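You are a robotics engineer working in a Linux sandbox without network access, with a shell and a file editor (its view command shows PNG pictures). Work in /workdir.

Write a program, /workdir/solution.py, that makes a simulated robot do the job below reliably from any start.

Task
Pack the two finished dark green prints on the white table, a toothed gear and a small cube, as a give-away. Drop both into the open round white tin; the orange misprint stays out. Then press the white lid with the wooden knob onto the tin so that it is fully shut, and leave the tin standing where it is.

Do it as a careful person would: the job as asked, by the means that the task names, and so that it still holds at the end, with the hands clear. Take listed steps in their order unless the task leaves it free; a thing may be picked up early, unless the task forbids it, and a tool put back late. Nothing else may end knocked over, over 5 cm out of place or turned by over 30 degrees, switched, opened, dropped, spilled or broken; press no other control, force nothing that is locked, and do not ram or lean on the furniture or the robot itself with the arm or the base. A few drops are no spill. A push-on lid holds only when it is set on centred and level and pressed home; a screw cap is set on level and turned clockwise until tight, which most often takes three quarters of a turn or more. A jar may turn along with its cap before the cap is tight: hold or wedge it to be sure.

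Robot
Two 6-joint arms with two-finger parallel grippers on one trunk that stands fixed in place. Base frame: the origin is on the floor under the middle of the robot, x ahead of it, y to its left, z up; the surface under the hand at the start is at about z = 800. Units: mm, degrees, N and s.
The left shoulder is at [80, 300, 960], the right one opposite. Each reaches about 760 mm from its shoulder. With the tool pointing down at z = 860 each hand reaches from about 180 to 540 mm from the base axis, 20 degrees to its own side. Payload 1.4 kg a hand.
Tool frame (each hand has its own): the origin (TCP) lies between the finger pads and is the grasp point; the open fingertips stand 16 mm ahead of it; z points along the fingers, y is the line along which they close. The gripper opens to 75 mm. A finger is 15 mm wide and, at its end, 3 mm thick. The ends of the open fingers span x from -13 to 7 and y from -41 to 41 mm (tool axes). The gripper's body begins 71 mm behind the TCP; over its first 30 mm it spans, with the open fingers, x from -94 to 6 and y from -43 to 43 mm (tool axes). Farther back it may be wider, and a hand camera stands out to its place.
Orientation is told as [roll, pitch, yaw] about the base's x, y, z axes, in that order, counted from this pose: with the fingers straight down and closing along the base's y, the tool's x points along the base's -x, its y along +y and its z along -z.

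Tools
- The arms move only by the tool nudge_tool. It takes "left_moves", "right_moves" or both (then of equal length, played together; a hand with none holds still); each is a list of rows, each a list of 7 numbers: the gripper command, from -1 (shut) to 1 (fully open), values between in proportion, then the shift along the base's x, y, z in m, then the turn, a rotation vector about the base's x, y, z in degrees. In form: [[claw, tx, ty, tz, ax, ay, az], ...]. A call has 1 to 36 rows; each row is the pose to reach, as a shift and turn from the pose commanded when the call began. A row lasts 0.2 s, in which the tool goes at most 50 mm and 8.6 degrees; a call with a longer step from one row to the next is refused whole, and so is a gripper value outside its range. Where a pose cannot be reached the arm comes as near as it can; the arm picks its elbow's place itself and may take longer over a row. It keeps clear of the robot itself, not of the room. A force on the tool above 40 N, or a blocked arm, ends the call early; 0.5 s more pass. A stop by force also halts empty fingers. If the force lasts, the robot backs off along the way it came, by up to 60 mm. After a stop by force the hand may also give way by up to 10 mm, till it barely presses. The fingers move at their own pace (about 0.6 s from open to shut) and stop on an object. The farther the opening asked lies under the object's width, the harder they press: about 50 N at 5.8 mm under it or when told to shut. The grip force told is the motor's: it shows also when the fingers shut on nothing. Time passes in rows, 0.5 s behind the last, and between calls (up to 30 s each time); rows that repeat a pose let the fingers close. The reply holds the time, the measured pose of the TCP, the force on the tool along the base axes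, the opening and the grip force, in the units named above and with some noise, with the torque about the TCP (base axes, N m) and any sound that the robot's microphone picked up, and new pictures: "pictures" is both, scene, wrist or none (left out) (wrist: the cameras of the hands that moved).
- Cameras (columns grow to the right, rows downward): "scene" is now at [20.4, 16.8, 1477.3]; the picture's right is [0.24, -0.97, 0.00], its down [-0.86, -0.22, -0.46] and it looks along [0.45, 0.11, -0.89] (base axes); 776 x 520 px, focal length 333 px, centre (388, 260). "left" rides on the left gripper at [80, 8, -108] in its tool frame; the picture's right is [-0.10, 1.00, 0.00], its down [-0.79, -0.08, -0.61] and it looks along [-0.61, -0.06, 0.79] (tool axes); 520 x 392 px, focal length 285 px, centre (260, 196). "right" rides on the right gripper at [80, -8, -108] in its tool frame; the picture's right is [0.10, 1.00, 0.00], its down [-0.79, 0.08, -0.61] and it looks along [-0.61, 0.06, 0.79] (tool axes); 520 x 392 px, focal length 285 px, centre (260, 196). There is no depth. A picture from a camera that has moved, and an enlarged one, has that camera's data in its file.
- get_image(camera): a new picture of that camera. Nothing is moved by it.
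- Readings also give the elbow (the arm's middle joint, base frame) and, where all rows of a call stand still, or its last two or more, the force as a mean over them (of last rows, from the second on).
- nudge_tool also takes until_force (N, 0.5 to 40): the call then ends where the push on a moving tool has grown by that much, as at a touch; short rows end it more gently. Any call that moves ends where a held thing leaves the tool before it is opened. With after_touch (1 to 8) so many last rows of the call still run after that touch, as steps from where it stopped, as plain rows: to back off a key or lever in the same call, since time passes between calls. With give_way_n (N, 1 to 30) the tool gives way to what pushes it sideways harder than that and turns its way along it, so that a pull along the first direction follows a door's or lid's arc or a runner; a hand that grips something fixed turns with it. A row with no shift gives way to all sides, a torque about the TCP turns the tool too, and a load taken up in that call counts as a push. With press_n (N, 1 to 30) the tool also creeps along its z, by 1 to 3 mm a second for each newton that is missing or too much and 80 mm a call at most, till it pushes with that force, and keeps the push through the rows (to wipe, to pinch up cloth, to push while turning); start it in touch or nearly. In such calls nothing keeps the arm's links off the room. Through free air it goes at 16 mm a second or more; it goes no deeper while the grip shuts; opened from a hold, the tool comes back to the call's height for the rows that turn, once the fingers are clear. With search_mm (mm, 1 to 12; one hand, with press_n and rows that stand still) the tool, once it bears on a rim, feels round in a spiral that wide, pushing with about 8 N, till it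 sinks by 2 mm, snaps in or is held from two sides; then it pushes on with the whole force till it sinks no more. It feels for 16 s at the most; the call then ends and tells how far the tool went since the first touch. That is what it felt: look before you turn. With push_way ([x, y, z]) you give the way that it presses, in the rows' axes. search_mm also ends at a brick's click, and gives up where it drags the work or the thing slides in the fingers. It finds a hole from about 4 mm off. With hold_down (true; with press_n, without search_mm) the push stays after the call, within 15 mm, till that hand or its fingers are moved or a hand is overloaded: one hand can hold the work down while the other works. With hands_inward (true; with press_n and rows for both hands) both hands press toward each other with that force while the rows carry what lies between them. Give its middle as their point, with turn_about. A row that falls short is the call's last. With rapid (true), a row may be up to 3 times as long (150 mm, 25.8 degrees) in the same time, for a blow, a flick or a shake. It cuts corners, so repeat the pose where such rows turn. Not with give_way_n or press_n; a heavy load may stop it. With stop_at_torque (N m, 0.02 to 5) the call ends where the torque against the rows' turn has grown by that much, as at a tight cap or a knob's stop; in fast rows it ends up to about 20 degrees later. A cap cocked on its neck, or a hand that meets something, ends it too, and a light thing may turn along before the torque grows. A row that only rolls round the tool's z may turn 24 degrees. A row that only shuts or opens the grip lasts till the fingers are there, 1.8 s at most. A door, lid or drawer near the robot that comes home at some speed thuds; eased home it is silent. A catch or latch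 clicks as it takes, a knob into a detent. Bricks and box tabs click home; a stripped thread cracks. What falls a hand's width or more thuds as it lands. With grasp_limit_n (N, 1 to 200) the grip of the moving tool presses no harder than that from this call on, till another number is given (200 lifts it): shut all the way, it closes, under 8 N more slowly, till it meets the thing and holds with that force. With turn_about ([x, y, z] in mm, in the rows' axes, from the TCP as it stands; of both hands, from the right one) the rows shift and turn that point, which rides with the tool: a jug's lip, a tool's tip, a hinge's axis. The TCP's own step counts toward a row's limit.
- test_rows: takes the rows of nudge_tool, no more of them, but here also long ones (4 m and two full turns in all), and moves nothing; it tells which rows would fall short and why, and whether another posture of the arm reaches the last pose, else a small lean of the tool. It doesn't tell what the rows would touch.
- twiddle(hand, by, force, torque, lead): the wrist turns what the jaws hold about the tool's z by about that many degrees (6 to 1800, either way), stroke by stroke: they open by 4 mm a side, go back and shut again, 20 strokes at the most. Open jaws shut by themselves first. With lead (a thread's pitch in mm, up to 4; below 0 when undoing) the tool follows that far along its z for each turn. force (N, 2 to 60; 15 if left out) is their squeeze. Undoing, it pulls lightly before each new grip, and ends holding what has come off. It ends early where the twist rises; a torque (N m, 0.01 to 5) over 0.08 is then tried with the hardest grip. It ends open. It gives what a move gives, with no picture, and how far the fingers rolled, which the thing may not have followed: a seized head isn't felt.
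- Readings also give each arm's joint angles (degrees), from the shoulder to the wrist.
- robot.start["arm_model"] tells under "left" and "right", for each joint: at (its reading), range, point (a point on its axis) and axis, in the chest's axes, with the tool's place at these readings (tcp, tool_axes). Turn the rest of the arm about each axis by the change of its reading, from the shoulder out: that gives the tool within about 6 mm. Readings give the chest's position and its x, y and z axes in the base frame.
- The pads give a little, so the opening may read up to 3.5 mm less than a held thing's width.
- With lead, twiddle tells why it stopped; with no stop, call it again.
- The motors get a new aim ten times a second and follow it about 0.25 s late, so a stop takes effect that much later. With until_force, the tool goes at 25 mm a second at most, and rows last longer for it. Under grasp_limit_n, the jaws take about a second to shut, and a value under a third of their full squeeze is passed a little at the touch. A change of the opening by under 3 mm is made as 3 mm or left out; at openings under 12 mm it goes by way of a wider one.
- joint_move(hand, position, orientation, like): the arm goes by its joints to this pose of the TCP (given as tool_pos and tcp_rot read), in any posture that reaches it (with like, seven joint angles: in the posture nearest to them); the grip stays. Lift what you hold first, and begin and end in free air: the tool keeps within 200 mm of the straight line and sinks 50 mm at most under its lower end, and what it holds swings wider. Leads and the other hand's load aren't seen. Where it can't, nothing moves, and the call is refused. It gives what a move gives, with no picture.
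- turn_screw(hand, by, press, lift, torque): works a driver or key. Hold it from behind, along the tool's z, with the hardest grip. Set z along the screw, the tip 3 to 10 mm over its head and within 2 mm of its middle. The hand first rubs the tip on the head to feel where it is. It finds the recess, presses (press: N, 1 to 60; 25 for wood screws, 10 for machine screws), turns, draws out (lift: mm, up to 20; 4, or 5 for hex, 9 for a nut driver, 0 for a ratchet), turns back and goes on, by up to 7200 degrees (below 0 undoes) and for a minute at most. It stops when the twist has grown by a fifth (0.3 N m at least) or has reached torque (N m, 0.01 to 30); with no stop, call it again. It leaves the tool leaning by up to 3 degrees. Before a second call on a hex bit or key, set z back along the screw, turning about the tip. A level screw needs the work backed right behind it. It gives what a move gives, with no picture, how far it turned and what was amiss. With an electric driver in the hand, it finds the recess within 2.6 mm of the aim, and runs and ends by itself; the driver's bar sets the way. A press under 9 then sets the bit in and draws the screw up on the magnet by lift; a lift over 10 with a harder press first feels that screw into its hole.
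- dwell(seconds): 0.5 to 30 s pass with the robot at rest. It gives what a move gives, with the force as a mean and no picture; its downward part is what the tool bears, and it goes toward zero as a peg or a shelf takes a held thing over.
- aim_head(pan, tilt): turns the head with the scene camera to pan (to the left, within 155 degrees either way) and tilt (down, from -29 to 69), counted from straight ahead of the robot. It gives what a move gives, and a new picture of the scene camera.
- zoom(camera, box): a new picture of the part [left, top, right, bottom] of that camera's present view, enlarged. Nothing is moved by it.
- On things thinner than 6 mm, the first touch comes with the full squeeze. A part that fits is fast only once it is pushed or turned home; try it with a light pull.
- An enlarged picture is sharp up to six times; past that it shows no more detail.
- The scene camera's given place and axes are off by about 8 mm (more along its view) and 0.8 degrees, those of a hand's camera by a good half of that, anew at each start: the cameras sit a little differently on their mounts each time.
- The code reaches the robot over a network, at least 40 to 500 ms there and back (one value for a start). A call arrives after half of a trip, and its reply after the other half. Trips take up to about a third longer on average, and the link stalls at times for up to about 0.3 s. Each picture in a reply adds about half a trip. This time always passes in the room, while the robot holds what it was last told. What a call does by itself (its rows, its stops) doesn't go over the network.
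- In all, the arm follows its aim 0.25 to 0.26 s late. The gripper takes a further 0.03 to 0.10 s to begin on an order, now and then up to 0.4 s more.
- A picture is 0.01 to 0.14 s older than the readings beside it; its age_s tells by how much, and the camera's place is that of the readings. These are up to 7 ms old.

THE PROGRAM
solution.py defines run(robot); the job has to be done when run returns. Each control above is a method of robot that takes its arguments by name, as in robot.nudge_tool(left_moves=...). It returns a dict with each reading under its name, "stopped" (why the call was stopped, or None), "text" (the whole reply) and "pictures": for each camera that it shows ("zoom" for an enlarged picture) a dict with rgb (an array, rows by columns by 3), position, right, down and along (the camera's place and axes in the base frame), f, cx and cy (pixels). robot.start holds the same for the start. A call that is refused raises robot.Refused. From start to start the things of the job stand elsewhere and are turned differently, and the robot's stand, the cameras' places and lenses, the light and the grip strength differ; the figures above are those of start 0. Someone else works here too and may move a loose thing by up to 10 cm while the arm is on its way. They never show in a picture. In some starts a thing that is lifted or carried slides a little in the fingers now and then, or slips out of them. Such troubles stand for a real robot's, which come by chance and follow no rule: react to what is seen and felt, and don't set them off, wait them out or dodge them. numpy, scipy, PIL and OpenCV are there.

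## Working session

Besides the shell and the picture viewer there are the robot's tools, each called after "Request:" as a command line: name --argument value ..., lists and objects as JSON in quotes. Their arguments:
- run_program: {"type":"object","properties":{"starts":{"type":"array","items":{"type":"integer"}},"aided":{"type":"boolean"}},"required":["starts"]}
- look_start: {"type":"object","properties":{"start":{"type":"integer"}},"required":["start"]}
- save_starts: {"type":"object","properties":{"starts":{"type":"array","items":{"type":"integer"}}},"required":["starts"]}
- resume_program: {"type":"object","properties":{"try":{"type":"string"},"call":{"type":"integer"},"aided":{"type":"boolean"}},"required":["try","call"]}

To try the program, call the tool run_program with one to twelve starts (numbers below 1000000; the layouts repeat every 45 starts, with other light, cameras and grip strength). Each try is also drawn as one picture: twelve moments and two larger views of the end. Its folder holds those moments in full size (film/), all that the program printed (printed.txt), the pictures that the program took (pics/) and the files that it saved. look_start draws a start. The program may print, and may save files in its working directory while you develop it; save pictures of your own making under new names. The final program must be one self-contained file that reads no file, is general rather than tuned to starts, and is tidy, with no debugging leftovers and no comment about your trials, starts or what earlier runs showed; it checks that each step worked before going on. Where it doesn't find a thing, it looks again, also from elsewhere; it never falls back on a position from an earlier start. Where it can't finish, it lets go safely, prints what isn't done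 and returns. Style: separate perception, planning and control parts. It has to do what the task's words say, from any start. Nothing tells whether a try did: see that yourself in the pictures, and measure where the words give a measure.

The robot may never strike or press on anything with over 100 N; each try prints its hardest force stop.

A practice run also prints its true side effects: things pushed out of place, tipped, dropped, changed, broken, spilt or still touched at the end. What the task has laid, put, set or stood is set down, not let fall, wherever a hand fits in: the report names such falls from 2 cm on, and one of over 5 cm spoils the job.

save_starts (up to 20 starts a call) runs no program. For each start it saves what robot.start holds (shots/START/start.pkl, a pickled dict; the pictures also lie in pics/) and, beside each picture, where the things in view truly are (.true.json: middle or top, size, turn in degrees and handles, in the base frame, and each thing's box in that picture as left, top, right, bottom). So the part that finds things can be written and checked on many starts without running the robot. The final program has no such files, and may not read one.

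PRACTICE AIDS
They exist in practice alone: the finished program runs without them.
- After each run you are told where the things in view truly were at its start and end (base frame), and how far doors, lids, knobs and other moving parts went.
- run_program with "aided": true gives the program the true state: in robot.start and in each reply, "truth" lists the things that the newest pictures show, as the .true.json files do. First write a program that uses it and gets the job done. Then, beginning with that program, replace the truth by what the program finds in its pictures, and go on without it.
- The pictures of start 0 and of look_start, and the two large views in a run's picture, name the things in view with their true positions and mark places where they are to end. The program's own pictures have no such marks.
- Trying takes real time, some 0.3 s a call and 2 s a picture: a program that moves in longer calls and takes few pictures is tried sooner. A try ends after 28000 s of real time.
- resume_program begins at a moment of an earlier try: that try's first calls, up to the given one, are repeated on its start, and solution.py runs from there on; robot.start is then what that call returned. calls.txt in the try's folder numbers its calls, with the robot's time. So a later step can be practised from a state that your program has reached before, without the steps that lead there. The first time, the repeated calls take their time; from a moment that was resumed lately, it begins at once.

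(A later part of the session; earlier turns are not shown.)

```bash
cd /workdir; cat src/b_perception.py
```

```text
# =============================================================================
# Perception
# =============================================================================

@dataclass
class Part:
    """A convex piece of a thing, and how its outline shows in a picture."""
    points: np.ndarray
    samples: int
    channel: str = "grey"
    outward: int = 0        # sign of the channel's step across the outline; 0: either


def chamfered_block(half_width, height, chamfer):
    half = np.array([half_width, half_width, height / 2])
    return np.array([np.array(signs) * (half - chamfer * (1 - np.eye(3)[face])) + UP * height / 2
                     for signs in product((-1, 1), repeat=3) for face in range(3)])


TIN_RIM = Part(lathe((TIN_RADIUS - 0.3, TIN_HEIGHT)), 70)
TIN_BODY = Part(lathe((TIN_RADIUS, 0), (TIN_RADIUS, TIN_HEIGHT)), 110)
LID_BODY = Part(lathe((LID_RADIUS, 0), (47.3, 13.5), (46, 16.5), (43, 19), (6, 26)), 130)
LID_KNOB = Part(lathe((8, 34), (10, 36), (KNOB_RADIUS, KNOB_Z), (10.2, 40.5), (8.6, 42.6),
                      (5, 44), count=36), 36, "wood", -1)
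SHAPES = {
    "tin": [TIN_RIM, TIN_BODY],
    "lid": [LID_BODY, LID_KNOB],
    "gear": [Part(lathe((16.1, 0), (16.1, 10), count=36), 60, "blob", -1)],
    "cube": [Part(chamfered_block(10.5, 20, 1.2), 60, "blob", -1)],
}
FINGER_END = ((14.2, -4.3, 2.45), (-8.4, -22.5, 6.6))    # z, x of the far edge, thickness


class View:
    """A white-balanced picture with its pinhole camera."""

    def __init__(self, picture, mount=Pose()):
        axes = np.column_stack([picture[key] for key in ("right", "down", "along")])
        self.camera = Pose(picture["position"], Rotation.from_matrix(axes).as_matrix()) @ mount
        self.f = picture["f"]
        self.centre = np.array([picture["cx"], picture["cy"]])
        rgb = cv2.GaussianBlur(picture["rgb"].astype(np.float32), (0, 0), 0.7)
        self.size = np.array(rgb.shape[1::-1])
        whiteness = rgb.min(axis=2)
        self.colour = rgb / (np.median(rgb[whiteness >= np.percentile(whiteness, 70)], axis=0) + 1)
        red, _, blue = cv2.split(self.colour)
        self.channels = {"grey": np.log(self.colour.mean(axis=2) + 0.1),
                         "wood": (red - blue) / (red + blue + 0.1)}
        self.hidden = np.zeros(whiteness.shape, np.uint8)

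    def project(self, points):
        local = (np.asarray(points) - self.camera.position) @ self.camera.axes
        return self.centre + self.f * local[..., :2] / np.maximum(local[..., 2:], 1.0)

    def ray(self, pixel):
        direction = self.camera.axes @ [*((pixel - self.centre) / self.f), 1.0]
        return direction / np.linalg.norm(direction)

    def at_height(self, pixel, z):
        ray = self.ray(pixel)
        return self.camera.position + ray * (z - self.camera.position[2]) / min(ray[2], -1e-3)

    def scale(self, point):
        """Pixels per mm at a point."""
        return self.f / max((point - self.camera.position) @ self.camera.axis, 1.0)

    def sample(self, image, pixels, order=1):
        return map_coordinates(image, [pixels[..., 1] - 0.5, pixels[..., 0] - 0.5],
                               order=order, mode="nearest")

    def shows(self, pixels):
        inside = ((pixels > 2) & (pixels < self.size - 2)).all(axis=-1)
        return inside & (self.sample(self.hidden, pixels, order=0) == 0)

    def cover(self, points, margin=0.0):
        """Mask of the convex body with these points, grown by a margin in mm."""
        mask = np.zeros_like(self.hidden)
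        hull = cv2.convexHull(np.clip(self.project(points), -5000, 5000).astype(np.int32))
        cv2.fillConvexPoly(mask, hull, 1)
        width = int(min(2 * margin * self.scale(points.mean(axis=0)), 60))
        if width > 0:
            cv2.polylines(mask, [hull], True, 1, width)
        return mask

    def hide(self, points, margin=1.5):
        self.hidden |= self.cover(points, margin)

    def hide_gripper(self, tool, opening):
        for side in (-1, 1):
            self.hide(tool.apply(finger_section(side, opening, 0) + finger_section(side, opening, 75)))
        self.hide(tool.apply(list(product((6, -94), (-70, 70), (-58, -90)))))


# --- Fitting a known shape to the edges in a picture --------------------------

@dataclass
class Sighting:
    """A fitted thing: its pose (origin in the middle of its foot) and how well it fits."""
    kind: str
    pose: Pose
    support: float          # share of the visible outline that lies on edges
    visible: float          # share of the outline that is in sight


def outline(view, part, pose):
    """Evenly spaced points on a part's outline, and its outward normals in the picture."""
    points = pose.apply(part.points)
    order = cv2.convexHull(view.project(points).astype(np.float32), returnPoints=False)[:, 0]
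    points = points[np.append(order, order[0])]
    sides = np.diff(view.project(points), axis=0)
    lengths = np.linalg.norm(sides, axis=1) + 1e-9
    run = np.concatenate([[0], np.cumsum(lengths)])
    stations = (np.arange(part.samples) + 0.5) * run[-1] / part.samples
    side = np.searchsorted(run, stations) - 1
    share = ((stations - run[side]) / lengths[side])[:, None]
    normals = sides[side, ::-1] * [1, -1] / lengths[side, None]
    return points[side] * (1 - share) + points[side + 1] * share, normals


def edges_across(view, part, pixels, normals, reach, keep=4):
    """Offsets and weights (0 to 1) of the strongest edges along each normal."""
    offsets = np.arange(-reach - 2, reach + 2.01, 0.5)
    across = pixels[:, None] + normals[:, None] * offsets[:, None]
    along = normals[:, None, ::-1] * [1, -1]
    image = view.channels[part.channel]
    profile = np.mean([view.sample(image, across + along * k) for k in (-2, -1, 0, 1, 2)], axis=0)
    slope = 2 * gaussian_filter1d(profile, 1.5, axis=1, order=1, mode="nearest")
    slope = np.abs(slope) if part.outward == 0 else slope * part.outward
    before, here, after = slope[:, :-2], slope[:, 1:-1], slope[:, 2:]
    peaks = np.where((here > before) & (here >= after) & view.shows(across[:, 1:-1]),
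                     np.maximum(here, 0), 0)
    best = np.argsort(-peaks, axis=1)[:, :keep]
    fine = 0.25 * (before - after) / np.minimum(before - 2 * here + after, -1e-9)
    strength = np.take_along_axis(peaks, best, axis=1)
    position = np.take_along_axis(offsets[1:-1] + np.clip(fine, -0.5, 0.5), best, axis=1)
    return position, strength ** 1.5 / (strength ** 1.5 + 0.014 ** 1.5)


def edge_constraints(view, shape, pose, reach):
    """For each visible outline point: how it moves with a step of the pose, and edges near it."""
    moves, offsets, weights = [], [], []
    for part in shape:
        points, normals = outline(view, part, pose)
        seen = view.shows(view.project(points))
        points, normals = points[seen], normals[seen]
        pixels = view.project(points)
        arms = np.radians(points - pose.position)
        steps = list(np.eye(3)) + [np.cross(axis, arms) for axis in np.eye(3)]
        moves.append(np.column_stack([((view.project(points + 0.01 * step) - pixels) * normals)
                                      .sum(axis=1) / 0.01 for step in steps]))
        found = edges_across(view, part, pixels, normals, reach)
        offsets.append(found[0])
        weights.append(found[1])
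    return np.vstack(moves), np.vstack(offsets), np.vstack(weights)


def best_step(moves, offsets, weights, drift, tolerance):
    """The step that lays most of an outline on edges, by random sampling and reweighting.

    Steps are counted in standard deviations of the prior, from which the pose
    has already drifted by `drift`. Returns the step and each point's match.
    """
    rng = np.random.default_rng(0)
    count, prior = len(moves), np.eye(6) * tolerance ** 2

    def match(steps):
        misses = offsets - (steps @ moves.T)[..., None]
        return weights * np.exp(-0.5 * (misses / tolerance) ** 2)

    def merit(steps):
        return match(steps).max(axis=-1).sum(axis=-1) - 0.5 * ((steps + drift) ** 2).sum(axis=-1)

    def solve(rows, targets, trust):
        weighted = np.swapaxes(rows * trust[..., None], -1, -2)
        return np.linalg.solve(weighted @ rows + prior,
                               weighted @ targets[..., None] - (prior @ drift)[:, None])[..., 0]

    chances = (weights ** 3).ravel() + 1e-9
    picks = rng.choice(chances.size, (800, 6), p=chances / chances.sum())
    steps = solve(moves[picks // weights.shape[1]], offsets.ravel()[picks], np.ones(picks.shape))
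    steps = np.vstack([steps[np.argsort(-merit(steps))[:24]], np.zeros(6)])
    for _ in range(8):
        matches = match(steps)
        steps = solve(moves[None], offsets[np.arange(count), matches.argmax(axis=-1)],
                      matches.max(axis=-1))
    step = steps[np.argmax(merit(steps))]
    return step, match(step).max(axis=-1)


def fit(view, kind, prior, spread, start=None, reach=5.0, shape=None):
    """Fit a shape's outline to the picture.

    `spread` is the uncertainty of the prior pose (three shifts, three turns);
    edges are sought up to `reach` mm from the outline at the start pose.
    """
    shape, pose = shape or SHAPES[kind], start or prior
    spread = np.asarray(spread, float)
    scale = view.scale(pose.position)
    tolerance = max(0.8, 0.35 * scale)
    for millimetres, slack in ((reach, 2.0), (reach / 2, 1.4), (1.5, 1.0)):
        moves, offsets, weights = edge_constraints(view, shape, pose,
                                                   int(np.clip(millimetres * scale, 3, 60)))
        if len(moves) < 15:
            return Sighting(kind, pose, 0.0, 0.0)
        step, matches = best_step(moves * spread, offsets, weights,
                                  prior.step_to(pose) / spread, slack * tolerance)
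        pose = pose.stepped(step * spread)
    return Sighting(kind, pose, float(matches.mean()),
                    len(moves) / sum(part.samples for part in shape))


def best_of(sightings):
    return max(sightings, key=lambda seen: seen.support * np.sqrt(seen.visible), default=None)


# --- Colour blobs ---------------------------------------------------------------

@dataclass
class Blob:
    mask: np.ndarray
    pixel: np.ndarray
    area: int


def blobs(view, mask):
    mask = cv2.morphologyEx((mask & (view.hidden == 0)).astype(np.uint8), cv2.MORPH_CLOSE,
                            np.ones((3, 3), np.uint8))
    count, labels, stats, centres = cv2.connectedComponentsWithStats(mask)
    largest = 1 + np.argsort(-stats[1:, cv2.CC_STAT_AREA])[:30]
    return [Blob(labels == k, centres[k] + 0.5, stats[k, cv2.CC_STAT_AREA]) for k in largest]


def green_blobs(view):
    red, green, blue = cv2.split(view.colour)
    return blobs(view, ((green - red) / (green + red + 0.1) > 0.14) & (blue < 1.08 * green))


def wood_blobs(view):
    red, green, _ = cv2.split(view.colour)
    return blobs(view, (view.channels["wood"] > 0.17) & (green > 0.5 * red) & (green < 0.92 * red))


def orange_blobs(view):
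    red, green, _ = cv2.split(view.colour)
    return blobs(view, (view.channels["wood"] > 0.35) & (green < 0.48 * red))


def placed_blobs(view, found, z, areas):
    """The blobs with a plausible area (mm squared) if they lie at height z, with their places."""
    places = [(blob, view.at_height(blob.pixel, z)) for blob in found]
    return [(blob, place) for blob, place in places
            if areas[0] < blob.area / view.scale(place) ** 2 < areas[1]]


def in_work_area(place):
    return all(low < value < high for value, (low, high) in zip(place, WORK_AREA))


# --- The things -----------------------------------------------------------------

def fit_print(view, blob, kind, prior, spread):
    """Fit a gear or a cube to the convex silhouette of a green blob."""
    brightness = view.colour[..., 0]
    window = np.ones((9, 9), np.uint8)
    dark = brightness < (cv2.dilate(brightness, window) + cv2.erode(brightness, window)) / 2
    near = cv2.dilate(blob.mask.astype(np.uint8), np.ones((5, 5), np.uint8)) > 0
    silhouette = np.zeros(brightness.shape, np.float32)
    corners = cv2.convexHull(cv2.findNonZero((blob.mask | near & dark).astype(np.uint8)))
    view.channels["blob"] = cv2.fillConvexPoly(silhouette, corners, 1.0)

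    middle = SHAPES[kind][0].points.mean(axis=0)
    moments = cv2.moments(silhouette)
    pixel = np.array([moments["m10"], moments["m01"]]) / moments["m00"] + 0.5
    place = view.at_height(pixel, prior.position[2] + middle[2]) - prior.axes @ middle
    starts = [Pose(place, prior.axes @ turn(UP * yaw))
              for yaw in ((-30, 0, 30) if kind == "cube" else (0,))]
    return best_of([fit(view, kind, Pose(prior.position, start.axes), spread, start, reach=4.0)
                    for start in starts])


def fit_lid(view, knob, prior, spread):
    """Fit the lid, starting from the blob of its knob."""
    eye, ray = view.camera.position, view.ray(knob.pixel)
    distance = np.linalg.norm(view.at_height(knob.pixel, prior.apply(UP * KNOB_Z)[2]) - eye)
    starts = [Pose(eye + ray * (distance + k * spread[2]) - prior.axis * KNOB_Z, prior.axes)
              for k in ((-2, 0, 2) if spread[2] > 3 else (0,))]
    return best_of([fit(view, "lid", prior, spread, start, reach=6.0) for start in starts])


def rim_places(view, pose, shifts, count):
    """The few shifts of the tin's pose that best lay its rim on edges.

    The far half of the rim is dark on its inner side; below the near half is the white wall.
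    """
    scale = view.scale(pose.position)
    grey = cv2.GaussianBlur(view.channels["grey"], (0, 0), 1.5 * scale)
    slope_v, slope_u = np.gradient(grey * scale)
    points, normals = (values[::2] for values in outline(view, TIN_RIM, pose))
    toward = view.camera.position - pose.position
    near = (points - pose.position)[:, :2] @ toward[:2] > 0
    pixels = view.project(points + shifts[:, None])
    rise = (view.sample(slope_u, pixels, order=0) * normals[:, 0]
            + view.sample(slope_v, pixels, order=0) * normals[:, 1])
    merit = (np.clip(np.where(near, np.abs(rise), rise), 0, 0.04) * view.shows(pixels)).sum(axis=1)
    wall = view.project(points[near] - UP * TIN_HEIGHT / 3 + shifts[:, None])
    whiteness = view.sample(view.colour.min(axis=2), wall, order=0)
    merit *= 1 - ((whiteness < 0.25) & view.shows(wall)).mean(axis=1)
    places = []
    for _ in range(count):
        best = shifts[np.argmax(merit)]
        places.append(pose.shifted(best))
        merit[np.linalg.norm(shifts - best, axis=1) < 18] = -1
    return places


def grid(xs, ys, zs=(0.0,)):
    return np.stack(np.meshgrid(xs, ys, zs), axis=-1).reshape(-1, 3)


def fit_tin(view, prior, spread):
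    """Find the tin within about three standard deviations of its prior pose."""
    around = np.arange(-3, 3.01, 0.2) * spread[0]
    shifts = grid(around, around, (-1.5 * spread[2], 0.0, 1.5 * spread[2]))
    return best_of([fit(view, "tin", prior, spread, start)
                    for start in rim_places(view, prior, shifts, 3)])


def camera_mount(picture, tool, opening):
    """The correction to a hand camera's told pose that lays the fingertips on their image.

    Returns None where the fingertips do not stand out from their background.
    """
    view = View(picture)
    shape = [Part(np.array([(x, side * (opening / 2 + y), z - FINGERTIP_Z)
                            for z, back, thickness in FINGER_END
                            for x in (6.8, back) for y in (0.0, thickness)]), 60, "grey", 1)
             for side in (-1, 1)]
    tips = tool @ Pose(UP * FINGERTIP_Z)
    seen = fit(view, "fingers", tips, [4, 4, 4, 0.5, 0.5, 0.5], reach=14.0, shape=shape)
    if seen.support < 0.5:
        return None
    return view.camera.inverse() @ tips @ seen.pose.inverse() @ view.camera


# --- The whole table ------------------------------------------------------------

ON_TABLE = (6, 6, 5, 1, 1, 1)
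ANY_YAW = (8, 8, 3, 1, 1, 30)


def on_table(view, seen):
    """A sighting slid along its line of sight until it stands upright on the table."""
    place = view.at_height(view.project(seen.pose.position), TABLE_Z)
    upright = turn_onto(seen.pose.axis, UP) @ seen.pose.axes
    return Sighting(seen.kind, Pose(place, upright), seen.support, seen.visible)


def find_tin(view):
    (x0, x1), (y0, y1) = WORK_AREA
    middle = Pose(((x0 + x1) / 2, (y0 + y1) / 2, TABLE_Z))
    shifts = grid(np.arange(x0, x1, 4), np.arange(y0, y1, 4), [TABLE_Z]) - middle.position
    seen = best_of([fit(view, "tin", place, ON_TABLE) for place in rim_places(view, middle, shifts, 6)])
    return on_table(view, seen) if seen.support > 0.5 and seen.visible > 0.5 else None


def find_lid(view):
    knobs = placed_blobs(view, wood_blobs(view), TABLE_Z + KNOB_Z, (120, 900))
    seen = best_of([fit_lid(view, knob, Pose(place - UP * KNOB_Z), ON_TABLE)
                    for knob, place in knobs if in_work_area(place)])
    return on_table(view, seen) if seen and seen.support > 0.35 else None


def green_places(view):
    """Where there is something green on the table, of about a print's size."""
    found = placed_blobs(view, green_blobs(view), TABLE_Z + 10, (25, 1600))
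    return [place for _, place in found if in_work_area(place)]


def identify_print(view, place):
    """Tell whether the green thing at a place is the gear or the cube, and how it lies."""
    found = placed_blobs(view, green_blobs(view), TABLE_Z + 10, (25, 1600))
    found = [blob for blob, at in found if level_distance(at, place) < 25]
    if not found:
        return None
    prior = Pose((*place[:2], TABLE_Z))
    seen = best_of([fit_print(view, found[0], kind, prior, ANY_YAW) for kind in ("gear", "cube")])
    return on_table(view, seen) if seen.support > 0.25 else None


def find_clutter(view):
    """Misprints and the cloth's hem, as upright cylinders: x, y, radius, top."""
    clutter = [(*place[:2], 17.0, TABLE_Z + 16)
               for _, place in placed_blobs(view, orange_blobs(view), TABLE_Z + 8, (60, 1500))]
    red, green, blue = cv2.split(view.colour)
    cloth = blobs(view, (view.channels["wood"] < -0.15) & (blue > 1.2 * green) & (blue > 0.2))
    for blob, place in placed_blobs(view, cloth, TABLE_Z, (3000, np.inf)):
        hem = max(cv2.findContours(blob.mask.astype(np.uint8), cv2.RETR_EXTERNAL,
                                   cv2.CHAIN_APPROX_NONE)[0], key=len)[:, 0]
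        clutter += [(*view.at_height(pixel, TABLE_Z + 3)[:2], 3.0, TABLE_Z + 6)
                    for pixel in hem[::max(1, int(14 * view.scale(place)))]]
    return [thing for thing in clutter if in_work_area(thing)]
```

```bash
cd /workdir; cat src/c_planning.py; cat dev/lib.py; cat dev/base.py; cat dev/m.py
```

```text
# =============================================================================
# Planning
# =============================================================================

SHOULDERS = {"left": np.array([60.0, 300.0, 960.0]), "right": np.array([60.0, -300.0, 960.0])}
SHOULDER_OFFSET, UPPER_ARM, FOREARM, WRIST_LINK = 20.0, 264.0, 252.2, 74.0
WRIST_IN_TOOL = np.array([-44.0, 0.0, -166.3])
# Joints: swing, shoulder, elbow, wrist pitch, wrist yaw, roll.
JOINT_LOW = np.array([-120.0, -80.0, 0.0, -164.0, -88.0, -118.0])
JOINT_HIGH = np.array([120.0, 117.0, 161.0, 11.7, 88.0, 118.0])

TRAVEL_Z = TABLE_Z + TIN_HEIGHT + 22          # hands and what they carry travel above this
PAD_POINT = np.array([0.0, 0.0, 10.0])        # the spot between the pads that takes a thing
LOW_CORNER = np.array([7.0, 0.0, FINGERTIP_Z])
LEANS = (10, 15, 20, 25, 30, 35, 40, 44, 48, 52, 55)


@dataclass
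class Kind:
    """How a thing is gripped, and the room that it takes."""
    radius: float
    height: float
    tip_height: float = 0.0     # of the fingertips over its foot, when gripped
    opening: float = 0.0        # of the fingers, as they come down round it
    widths: tuple = ()          # the openings at which they can be holding it


KINDS = {
    "gear": Kind(16.5, 11.0, 2.5, 52.0, (24.0, 35.0)),
    "cube": Kind(15.0, 20.0, 4.0, 46.0, (16.0, 31.0)),
    "lid": Kind(LID_RADIUS, 44.0, 29.5, 46.0, (15.0, 23.0)),
    "tin": Kind(TIN_RADIUS + 0.5, TIN_HEIGHT),
}


def attitude(heading, lean):
    """Tool axes with the fingers closing level, leaning out by `lean` toward `heading`."""
    return turn(UP * heading) @ turn([0, -lean, 0]) @ TOOL_DOWN


def bearing(side, place):
    return np.degrees(np.arctan2(*(place - SHOULDERS[side])[1::-1]))


def inverse_kinematics(side, pose):
    """The joint angles for a tool pose, and the reach (mm) that is left to spare."""
    wrist = pose.apply(WRIST_IN_TOOL) - SHOULDERS[side]
    swing = np.arctan2(wrist[1], wrist[0])
    pitch, yaw, roll = Rotation.from_matrix(
        turn(-UP * np.degrees(swing)) @ pose.axes @ TOOL_DOWN).as_euler("YXZ")
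    out = np.hypot(*wrist[:2]) - SHOULDER_OFFSET + WRIST_LINK * np.sin(pitch)
    up = wrist[2] + WRIST_LINK * np.cos(pitch)
    span = np.hypot(out, up)
    elbow = np.arccos(np.clip((span ** 2 - UPPER_ARM ** 2 - FOREARM ** 2)
                              / (2 * UPPER_ARM * FOREARM), -1, 1))
    rise = np.arctan2(up, out) + np.arctan2(FOREARM * np.sin(elbow),
                                            UPPER_ARM + FOREARM * np.cos(elbow))
    joints = np.degrees([swing, np.pi / 2 - rise, elbow, rise - elbow + pitch, yaw, roll])
    return joints, UPPER_ARM + FOREARM - span


def forward_kinematics(side, joints):
    swing, shoulder, elbow, wrist_pitch, yaw, roll = np.radians(joints)
    rise = np.pi / 2 - shoulder
    pitch = wrist_pitch - rise + elbow
    out = (SHOULDER_OFFSET + UPPER_ARM * np.cos(rise) + FOREARM * np.cos(rise - elbow)
           - WRIST_LINK * np.sin(pitch))
    up = UPPER_ARM * np.sin(rise) + FOREARM * np.sin(rise - elbow) - WRIST_LINK * np.cos(pitch)
    plane = turn(UP * joints[0])
    axes = plane @ Rotation.from_euler("YXZ", [pitch, yaw, roll]).as_matrix() @ TOOL_DOWN
    return Pose(SHOULDERS[side] + plane @ [out, 0, up] - axes @ WRIST_IN_TOOL, axes)


def reach_margin(side, pose):
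    """Roughly how far (mm) the tool could move before the arm meets a limit."""
    joints, spare = inverse_kinematics(side, pose)
    return min(spare, 2.0 * np.minimum(joints - JOINT_LOW, JOINT_HIGH - joints).min())


def finger_points(opening):
    """Points all over the two fingers, in tool axes."""
    sections = np.array([finger_section(side, opening, back)
                         for side in (-1, 1) for back in range(0, 77, 4)])
    return np.vstack([sections[:, :2] * (1 - share) + sections[:, 2:] * share
                      for share in (0.0, 0.25, 0.5, 0.75, 1.0)]).reshape(-1, 3)


BODY_POINTS = np.vstack([grid((6, -19, -44, -69, -94), (-62, -31, 0, 31, 62), (-65,)),
                         grid((68, 97), (-22, 0, 22), (-98, -128))])     # gripper and camera


def hand_points(opening):
    return np.vstack([finger_points(opening), BODY_POINTS])


def cylinders(things, clutter=(), but=None):
    """The things in the way as rows of x, y, radius, top."""
    rows = list(clutter)
    for kind, pose in things.items():
        if kind != but:
            x, y, z = pose.position
            if kind == "lid":
                rows += [(x, y, LID_RADIUS, z + 24), (x, y, KNOB_RADIUS, z + KINDS[kind].height)]
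            else:
                rows.append((x, y, KINDS[kind].radius, z + KINDS[kind].height))
    return np.array(rows).reshape(-1, 4)


def clearance(points, obstacles):
    """The least distance from the points to the cylinders; below zero where they cut in."""
    points = points.reshape(-1, 3)
    points = points[points[:, 2] < obstacles[:, 3].max(initial=0) + 30]
    beside = np.linalg.norm(points[:, None, :2] - obstacles[:, :2], axis=2) - obstacles[:, 2]
    above = points[:, 2:] - obstacles[:, 3]
    outside = np.hypot(np.maximum(beside, 0), np.maximum(above, 0))
    return (outside + np.minimum(np.maximum(beside, above), 0)).min(initial=30.0)


def shortfall(value, wanted):
    return max(0.0, wanted - value)


def cheapest(options, judge):
    """The best of (cost, option) pairs, where `judge` adds a cost or rules an option out."""
    best, least = None, np.inf
    for cost, option in sorted(options, key=lambda pair: pair[0]):
        if cost >= least:
            break
        verdict = judge(option)
        if verdict is not None and cost + verdict[0] < least:
            least, best = cost + verdict[0], verdict[1]
    return best, least


def lean_cost(lean):
    return 0.25 * abs(lean - 20) + 0.5 * shortfall(40, lean)


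@dataclass
class Reach:
    """A tool pose to work at, and the pose at travelling height from which to come down."""
    side: str
    heading: float
    lean: float
    pose: Pose
    hover: Pose


def hover_over(pose, lean, below=0.0):
    """The pose above a working pose, drawn back a little where the tool leans far out."""
    lowest = min(pose.apply(hand_points(0))[:, 2].min(), pose.apply(LOW_CORNER)[2] - below)
    rise = max(TRAVEL_Z - lowest, 35.0)
    forward = -pose.axes[:, 0] * [1, 1, 0]
    return pose.shifted(rise * (UP - forward / np.linalg.norm(forward) * 0.012 * max(lean - 20, 0)))


def grip_pose(kind, thing, heading, lean, short=0.0):
    """The tool pose with a thing between the ends of the pads, `short` mm short of its middle."""
    axes = attitude(heading, lean)
    pad = axes @ PAD_POINT + turn(UP * heading) @ [short, 0, 0]
    upright = Pose((-pad[0], -pad[1], KINDS[kind].tip_height - (axes @ LOW_CORNER)[2]), axes)
    return Pose(thing.position, turn_onto(UP, thing.axis)) @ upright


def plan_grip(side, kind, thing, obstacles, leans=LEANS, like=None):
    """The best way for one arm to take a thing, and its cost; `like` is a reach to keep to."""
    straight = bearing(side, thing.position)
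    faces = np.degrees(np.arctan2(thing.axes[1, 0], thing.axes[0, 0]))
    headings = [*(straight + np.arange(-100, 101, 10))]
    if kind == "cube":
        headings += [*(straight + (faces - straight) % 90 + np.array([-180, -90, 0, 90]))]
    if like:
        headings.append(like.heading)
    options = []
    for heading, lean, short in product(headings, leans, (0.0,) if kind == "lid" else (0.0, 5.0)):
        cost = lean_cost(lean) + 0.06 * abs(heading - straight) + 1.5 * short
        if kind == "cube":
            cost += 0.012 * ((heading - faces + 45) % 90 - 45) ** 2
        if like and (heading, lean) != (like.heading, like.lean):
            cost += 3 + 0.05 * abs(heading - like.heading)
        options.append((cost, (heading, lean, short)))
    hand = hand_points(KINDS[kind].opening)

    def judge(option):
        pose = grip_pose(kind, thing, *option)
        if reach_margin(side, pose) < 2:
            return None
        hover = hover_over(pose, option[1])
        margin = min(reach_margin(side, pose), reach_margin(side, hover))
        headroom = ((pose.apply(BODY_POINTS) - thing.position) @ thing.axis).min()
        if margin < 2 or headroom < -2:
            return None
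        way = np.linspace(0, 1, 6)[:, None, None] * (hover.position - pose.position)
        room = clearance(pose.apply(hand) + way, obstacles)
        if room < -3:
            return None
        return (0.02 * shortfall(margin, 35) ** 2 + 0.15 * shortfall(room, 18) ** 2
                + 0.1 * shortfall(headroom, 14) ** 2, Reach(side, *option[:2], pose, hover))

    return cheapest(options, judge)


def plan_drop(side, tin, opening, obstacles, like=None):
    """How to hold a print as deep in the tin as the fingers fit at the opening that frees it."""
    straight = bearing(side, tin.position)
    attitudes = ([(like.heading, like.lean)] if like
                 else product(straight + np.array([0, -25, 25, -50, 50]), LEANS))
    options = [(lean_cost(lean) + 0.06 * abs(heading - straight) + 0.6 * (46 - depth),
                (heading, lean, depth))
               for (heading, lean), depth in product(attitudes, range(46, 11, -2))]
    hand = hand_points(opening)

    def judge(option):
        heading, lean, depth = option
        axes = attitude(heading, lean)
        points = hand @ axes.T
        height = TIN_HEIGHT - depth - (axes @ LOW_CORNER)[2]
        sunk = points[(points[:, 2] + height < TIN_HEIGHT + 2)
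                      & (np.linalg.norm(hand, axis=1) < 100)]
        middle, radius = cv2.minEnclosingCircle(sunk[:, :2].astype(np.float32))
        if radius > TIN_RADIUS - 6:
            return None
        pose = (Pose(tin.position, turn_onto(UP, tin.axis))
                @ Pose((-middle[0], -middle[1], height), axes))
        hover = hover_over(pose, lean, below=5.0)
        margin = min(reach_margin(side, pose), reach_margin(side, hover))
        room = clearance(pose.apply(BODY_POINTS), obstacles)
        if margin < 2 or room < 4:
            return None
        return (0.02 * shortfall(margin, 35) ** 2 + 0.1 * shortfall(room, 15) ** 2,
                Reach(side, heading, lean, pose, hover))

    return cheapest(options, judge)


def plan_placing(side, held, goal, obstacles=np.zeros((0, 4))):
    """How to stand a thing that is at `held` in the tool on a goal pose, turned as suits the arm."""
    up = held.axis
    lean = np.degrees(np.arctan2(-up[0], -up[2]))
    straight = bearing(side, goal.position)

    def judge(heading):
        axes = attitude(heading, lean)
        axes = turn_onto(axes @ up, goal.axis) @ axes
        pose = Pose(goal.position - axes @ held.position, axes)
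        hover = pose.shifted(UP * max(TRAVEL_Z - goal.position[2], 0))
        margin = min(reach_margin(side, pose), reach_margin(side, hover))
        room = clearance(pose.apply(hand_points(50)), obstacles)
        if margin < 2 or room < 4:
            return None
        return (0.02 * shortfall(margin, 35) ** 2 + 0.1 * shortfall(room, 15) ** 2,
                Reach(side, heading, lean, pose, hover))

    return cheapest([(0.06 * abs(offset), straight + offset) for offset in range(-40, 41, 20)], judge)


def plan_print(kind, things, clutter):
    """The grip on a print with which its arm can best go on to the tin; None if neither can."""
    plans = []
    for side in SHOULDERS:
        obstacles = cylinders(things, clutter, but=kind)
        grip, cost = plan_grip(side, kind, things[kind], obstacles)
        if grip:
            plans.append((cost + plan_drop(side, things["tin"], 40, obstacles)[1], grip))
    return min(plans, key=lambda plan: plan[0], default=(np.inf, None))


def plan_lid(things, clutter):
    """The grip on the lid with which its arm can best go on to the tin; None if neither can."""
    lid, tin = things["lid"], things["tin"]
    rim = tin.shifted(tin.axis * TIN_HEIGHT)
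    plans = []
    for side, lean in product(SHOULDERS, LEANS):
        grip, cost = plan_grip(side, "lid", lid, cylinders(things, clutter, but="lid"), (lean,))
        if grip:
            plans.append((cost + plan_placing(side, grip.pose.inverse() @ lid, rim)[1], grip))
    return min(plans, key=lambda plan: plan[0], default=(np.inf, None))


import sys,json,pickle,glob,os,time
exec(open('/workdir/src/a_geometry.py').read()+open('/workdir/src/b_perception.py').read())
np.set_printoptions(suppress=True,precision=2,linewidth=170)
def toolpose(r,h): return Pose(r[h+'_tool_pos'],Rotation.from_euler('xyz',r[h+'_tcp_rot'],degrees=True).as_matrix()@TOOL_DOWN)
def draw(pic,view,shape,pose,im=None,k=2,col=(255,0,0)):
    if im is None:
        im=cv2.resize(pic['rgb'],None,fx=k,fy=k,interpolation=cv2.INTER_CUBIC)
        hid=cv2.resize(view.hidden,None,fx=k,fy=k,interpolation=cv2.INTER_NEAREST)>0
        im[hid,2]=np.minimum(im[hid,2].astype(int)+50,255)
    for part in shape:
        P,n=outline(view,part,pose)
        for u in view.project(P): cv2.circle(im,tuple(int(x) for x in np.clip(u*k,-9999,9999)),1,col,-1)
    return im
def tune(cases,make,theta,sig,rounds=4,reach=4.0,first=None):
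    """cases: [view, prior, spread, pose]"""
    theta=np.array(theta,float); th0=theta.copy(); sig=np.array(sig,float)
    for it in range(rounds):
        H=np.diag(1/sig**2); g=-(theta-th0)/sig**2; sups=[]
        shape=make(theta)
        for c in cases:
            view,prior,spread,pose=c[:4]; spread=np.array(spread,float)
            s=fit(view,'x',prior,spread,pose,reach=(first if first and it==0 else reach),shape=shape); c[3]=pose=s.pose; sups.append(s.support)
            if s.support<0.25: continue
            sc=view.scale(pose.position); tol=max(.8,.35*sc)*1.5
            mv,off,w=edge_constraints(view,shape,pose,int(max(3,2*sc)))
            m=w*np.exp(-.5*(off/tol)**2); k=m.argmax(1); r=off[np.arange(len(k)),k]; m=m.max(1)/tol**2
            B=[]
            for j in range(len(theta)):
                t=theta.copy(); t[j]+=.02; col=[]
                for a,b in zip(shape,make(t)):
                    P,n=outline(view,a,pose); uv=view.project(P); ok=view.shows(uv)
                    col.append(((view.project(outline(view,b,pose)[0])-uv)*n).sum(1)[ok]/.02)
                B.append(np.concatenate(col))
            B=np.clip(np.array(B).T,-50*sc,50*sc); A=mv*spread; dr=prior.step_to(pose)/spread
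            Haa=A.T@(A*m[:,None])+np.eye(6); Hab=A.T@(B*m[:,None]); ga=A.T@(m*r)-dr
            K=np.linalg.solve(Haa,Hab); H+=B.T@(B*m[:,None])-Hab.T@K; g+=B.T@(m*r)-K.T@ga
        theta+=np.linalg.solve(H,g)
        print(it,theta,'+-',np.sqrt(np.diag(np.linalg.inv(H))),'sup',np.percentile(sups,[0,10,50,90]))
    return theta
import numpy as np, pickle, cv2
from scipy.spatial.transform import Rotation as Rot
R0=np.diag([-1.,1.,-1.])
def rv(v): return Rot.from_rotvec(np.asarray(v,float),degrees=True).as_matrix()
def rpy(a): return Rot.from_euler('xyz',a,degrees=True).as_matrix()@R0
def att(heading,lean,roll=0): return rv([0,0,heading])@rv([0,-lean,0])@rv([roll,0,0])@R0
def logR(R): return Rot.from_matrix(R).as_rotvec(degrees=True)
def proj(p,X):
    d=np.array(X,float)-p['position']
    z=d@p['along']
    return np.stack([p['cx']+p['f']*(d@p['right'])/z, p['cy']+p['f']*(d@p['down'])/z],-1)
def out(*a):
    with open('out.txt','a') as f: print(*a,file=f)
class Rig:
    def __init__(s,robot):
        s.r=robot; s.last=robot.start; s.grip={'left':1.,'right':1.}; s.log=[]
    def pose(s,h): return np.array(s.last[h+'_tool_pos'],float), rpy(s.last[h+'_tcp_rot'])
    def rec(s,r,tag):
        if 'time' in r: s.last=r
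        s.log.append((tag,{k:v for k,v in r.items() if k!='text'})); return r
    def shift(s,h,d,w=(0,0,0),grip=None,step=25,ang=6,hold=1,tag='',**kw):
        if grip is not None: s.grip[h]=grip
        d=np.array(d,float); w=np.array(w,float)
        n=int(min(35-hold,max(1,np.ceil(max(np.linalg.norm(d)/step,np.linalg.norm(w)/ang)))))
        rows=[[s.grip[h],*(d*i/n/1000),*(w*i/n)] for i in range(1,n+1)]
        rows=[[float(x) for x in r] for r in rows+[rows[-1]]*hold]
        return s.rec(s.r.nudge_tool(**{h+'_moves':rows},**kw),tag)
    def goto(s,h,p,R,**kw):
        p0,Ra=s.pose(h)
        return s.shift(h,np.array(p)-p0,logR(R@Ra.T),**kw)
    def show(s,h,t=''):
        r=s.last
        out(t,r['time'],r[h+'_tool_pos'],r[h+'_tcp_rot'],'F',r[h+'_contact_force'],'w',r[h+'_gripper_width'],r[h+'_gripper_force'],'q',r[h+'_joint angles'],r['stopped'])
    def pic(s,c,tag=''):
        r=s.r.get_image(camera=c); s.log.append((tag,{**s.last,**r})); return r['pictures'][c]
    def zoom(s,c,box,tag=''):
        r=s.r.zoom(camera=c,box=[int(round(b)) for b in box]); s.log.append((tag,{**s.last,**r})); return r['pictures']['zoom']
    def truth(s): return {t['name']:t for t in s.last['truth']}
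    def save(s): pickle.dump(s.log,open('log.pkl','wb'))
import sys,cv2,numpy as np,os
# usage: m.py out cols w files...
out,cols,w=sys.argv[1],int(sys.argv[2]),int(sys.argv[3])
ims=[]
for f in sys.argv[4:]:
    i=cv2.imread(f); h=int(w*392/520)
    s=min(w/i.shape[1],h/i.shape[0]); i=cv2.resize(i,None,fx=s,fy=s,interpolation=cv2.INTER_AREA)
    c=np.zeros((h,w,3),np.uint8); c[:i.shape[0],:i.shape[1]]=i[:h,:w]
    cv2.putText(c,os.path.basename(f)[:-4],(4,14),0,0.5,(0,255,255),1); ims.append(c)
while len(ims)%cols: ims.append(np.zeros_like(ims[0]))
cv2.imwrite(out,np.vstack([np.hstack(ims[i:i+cols]) for i in range(0,len(ims),cols)]))
```

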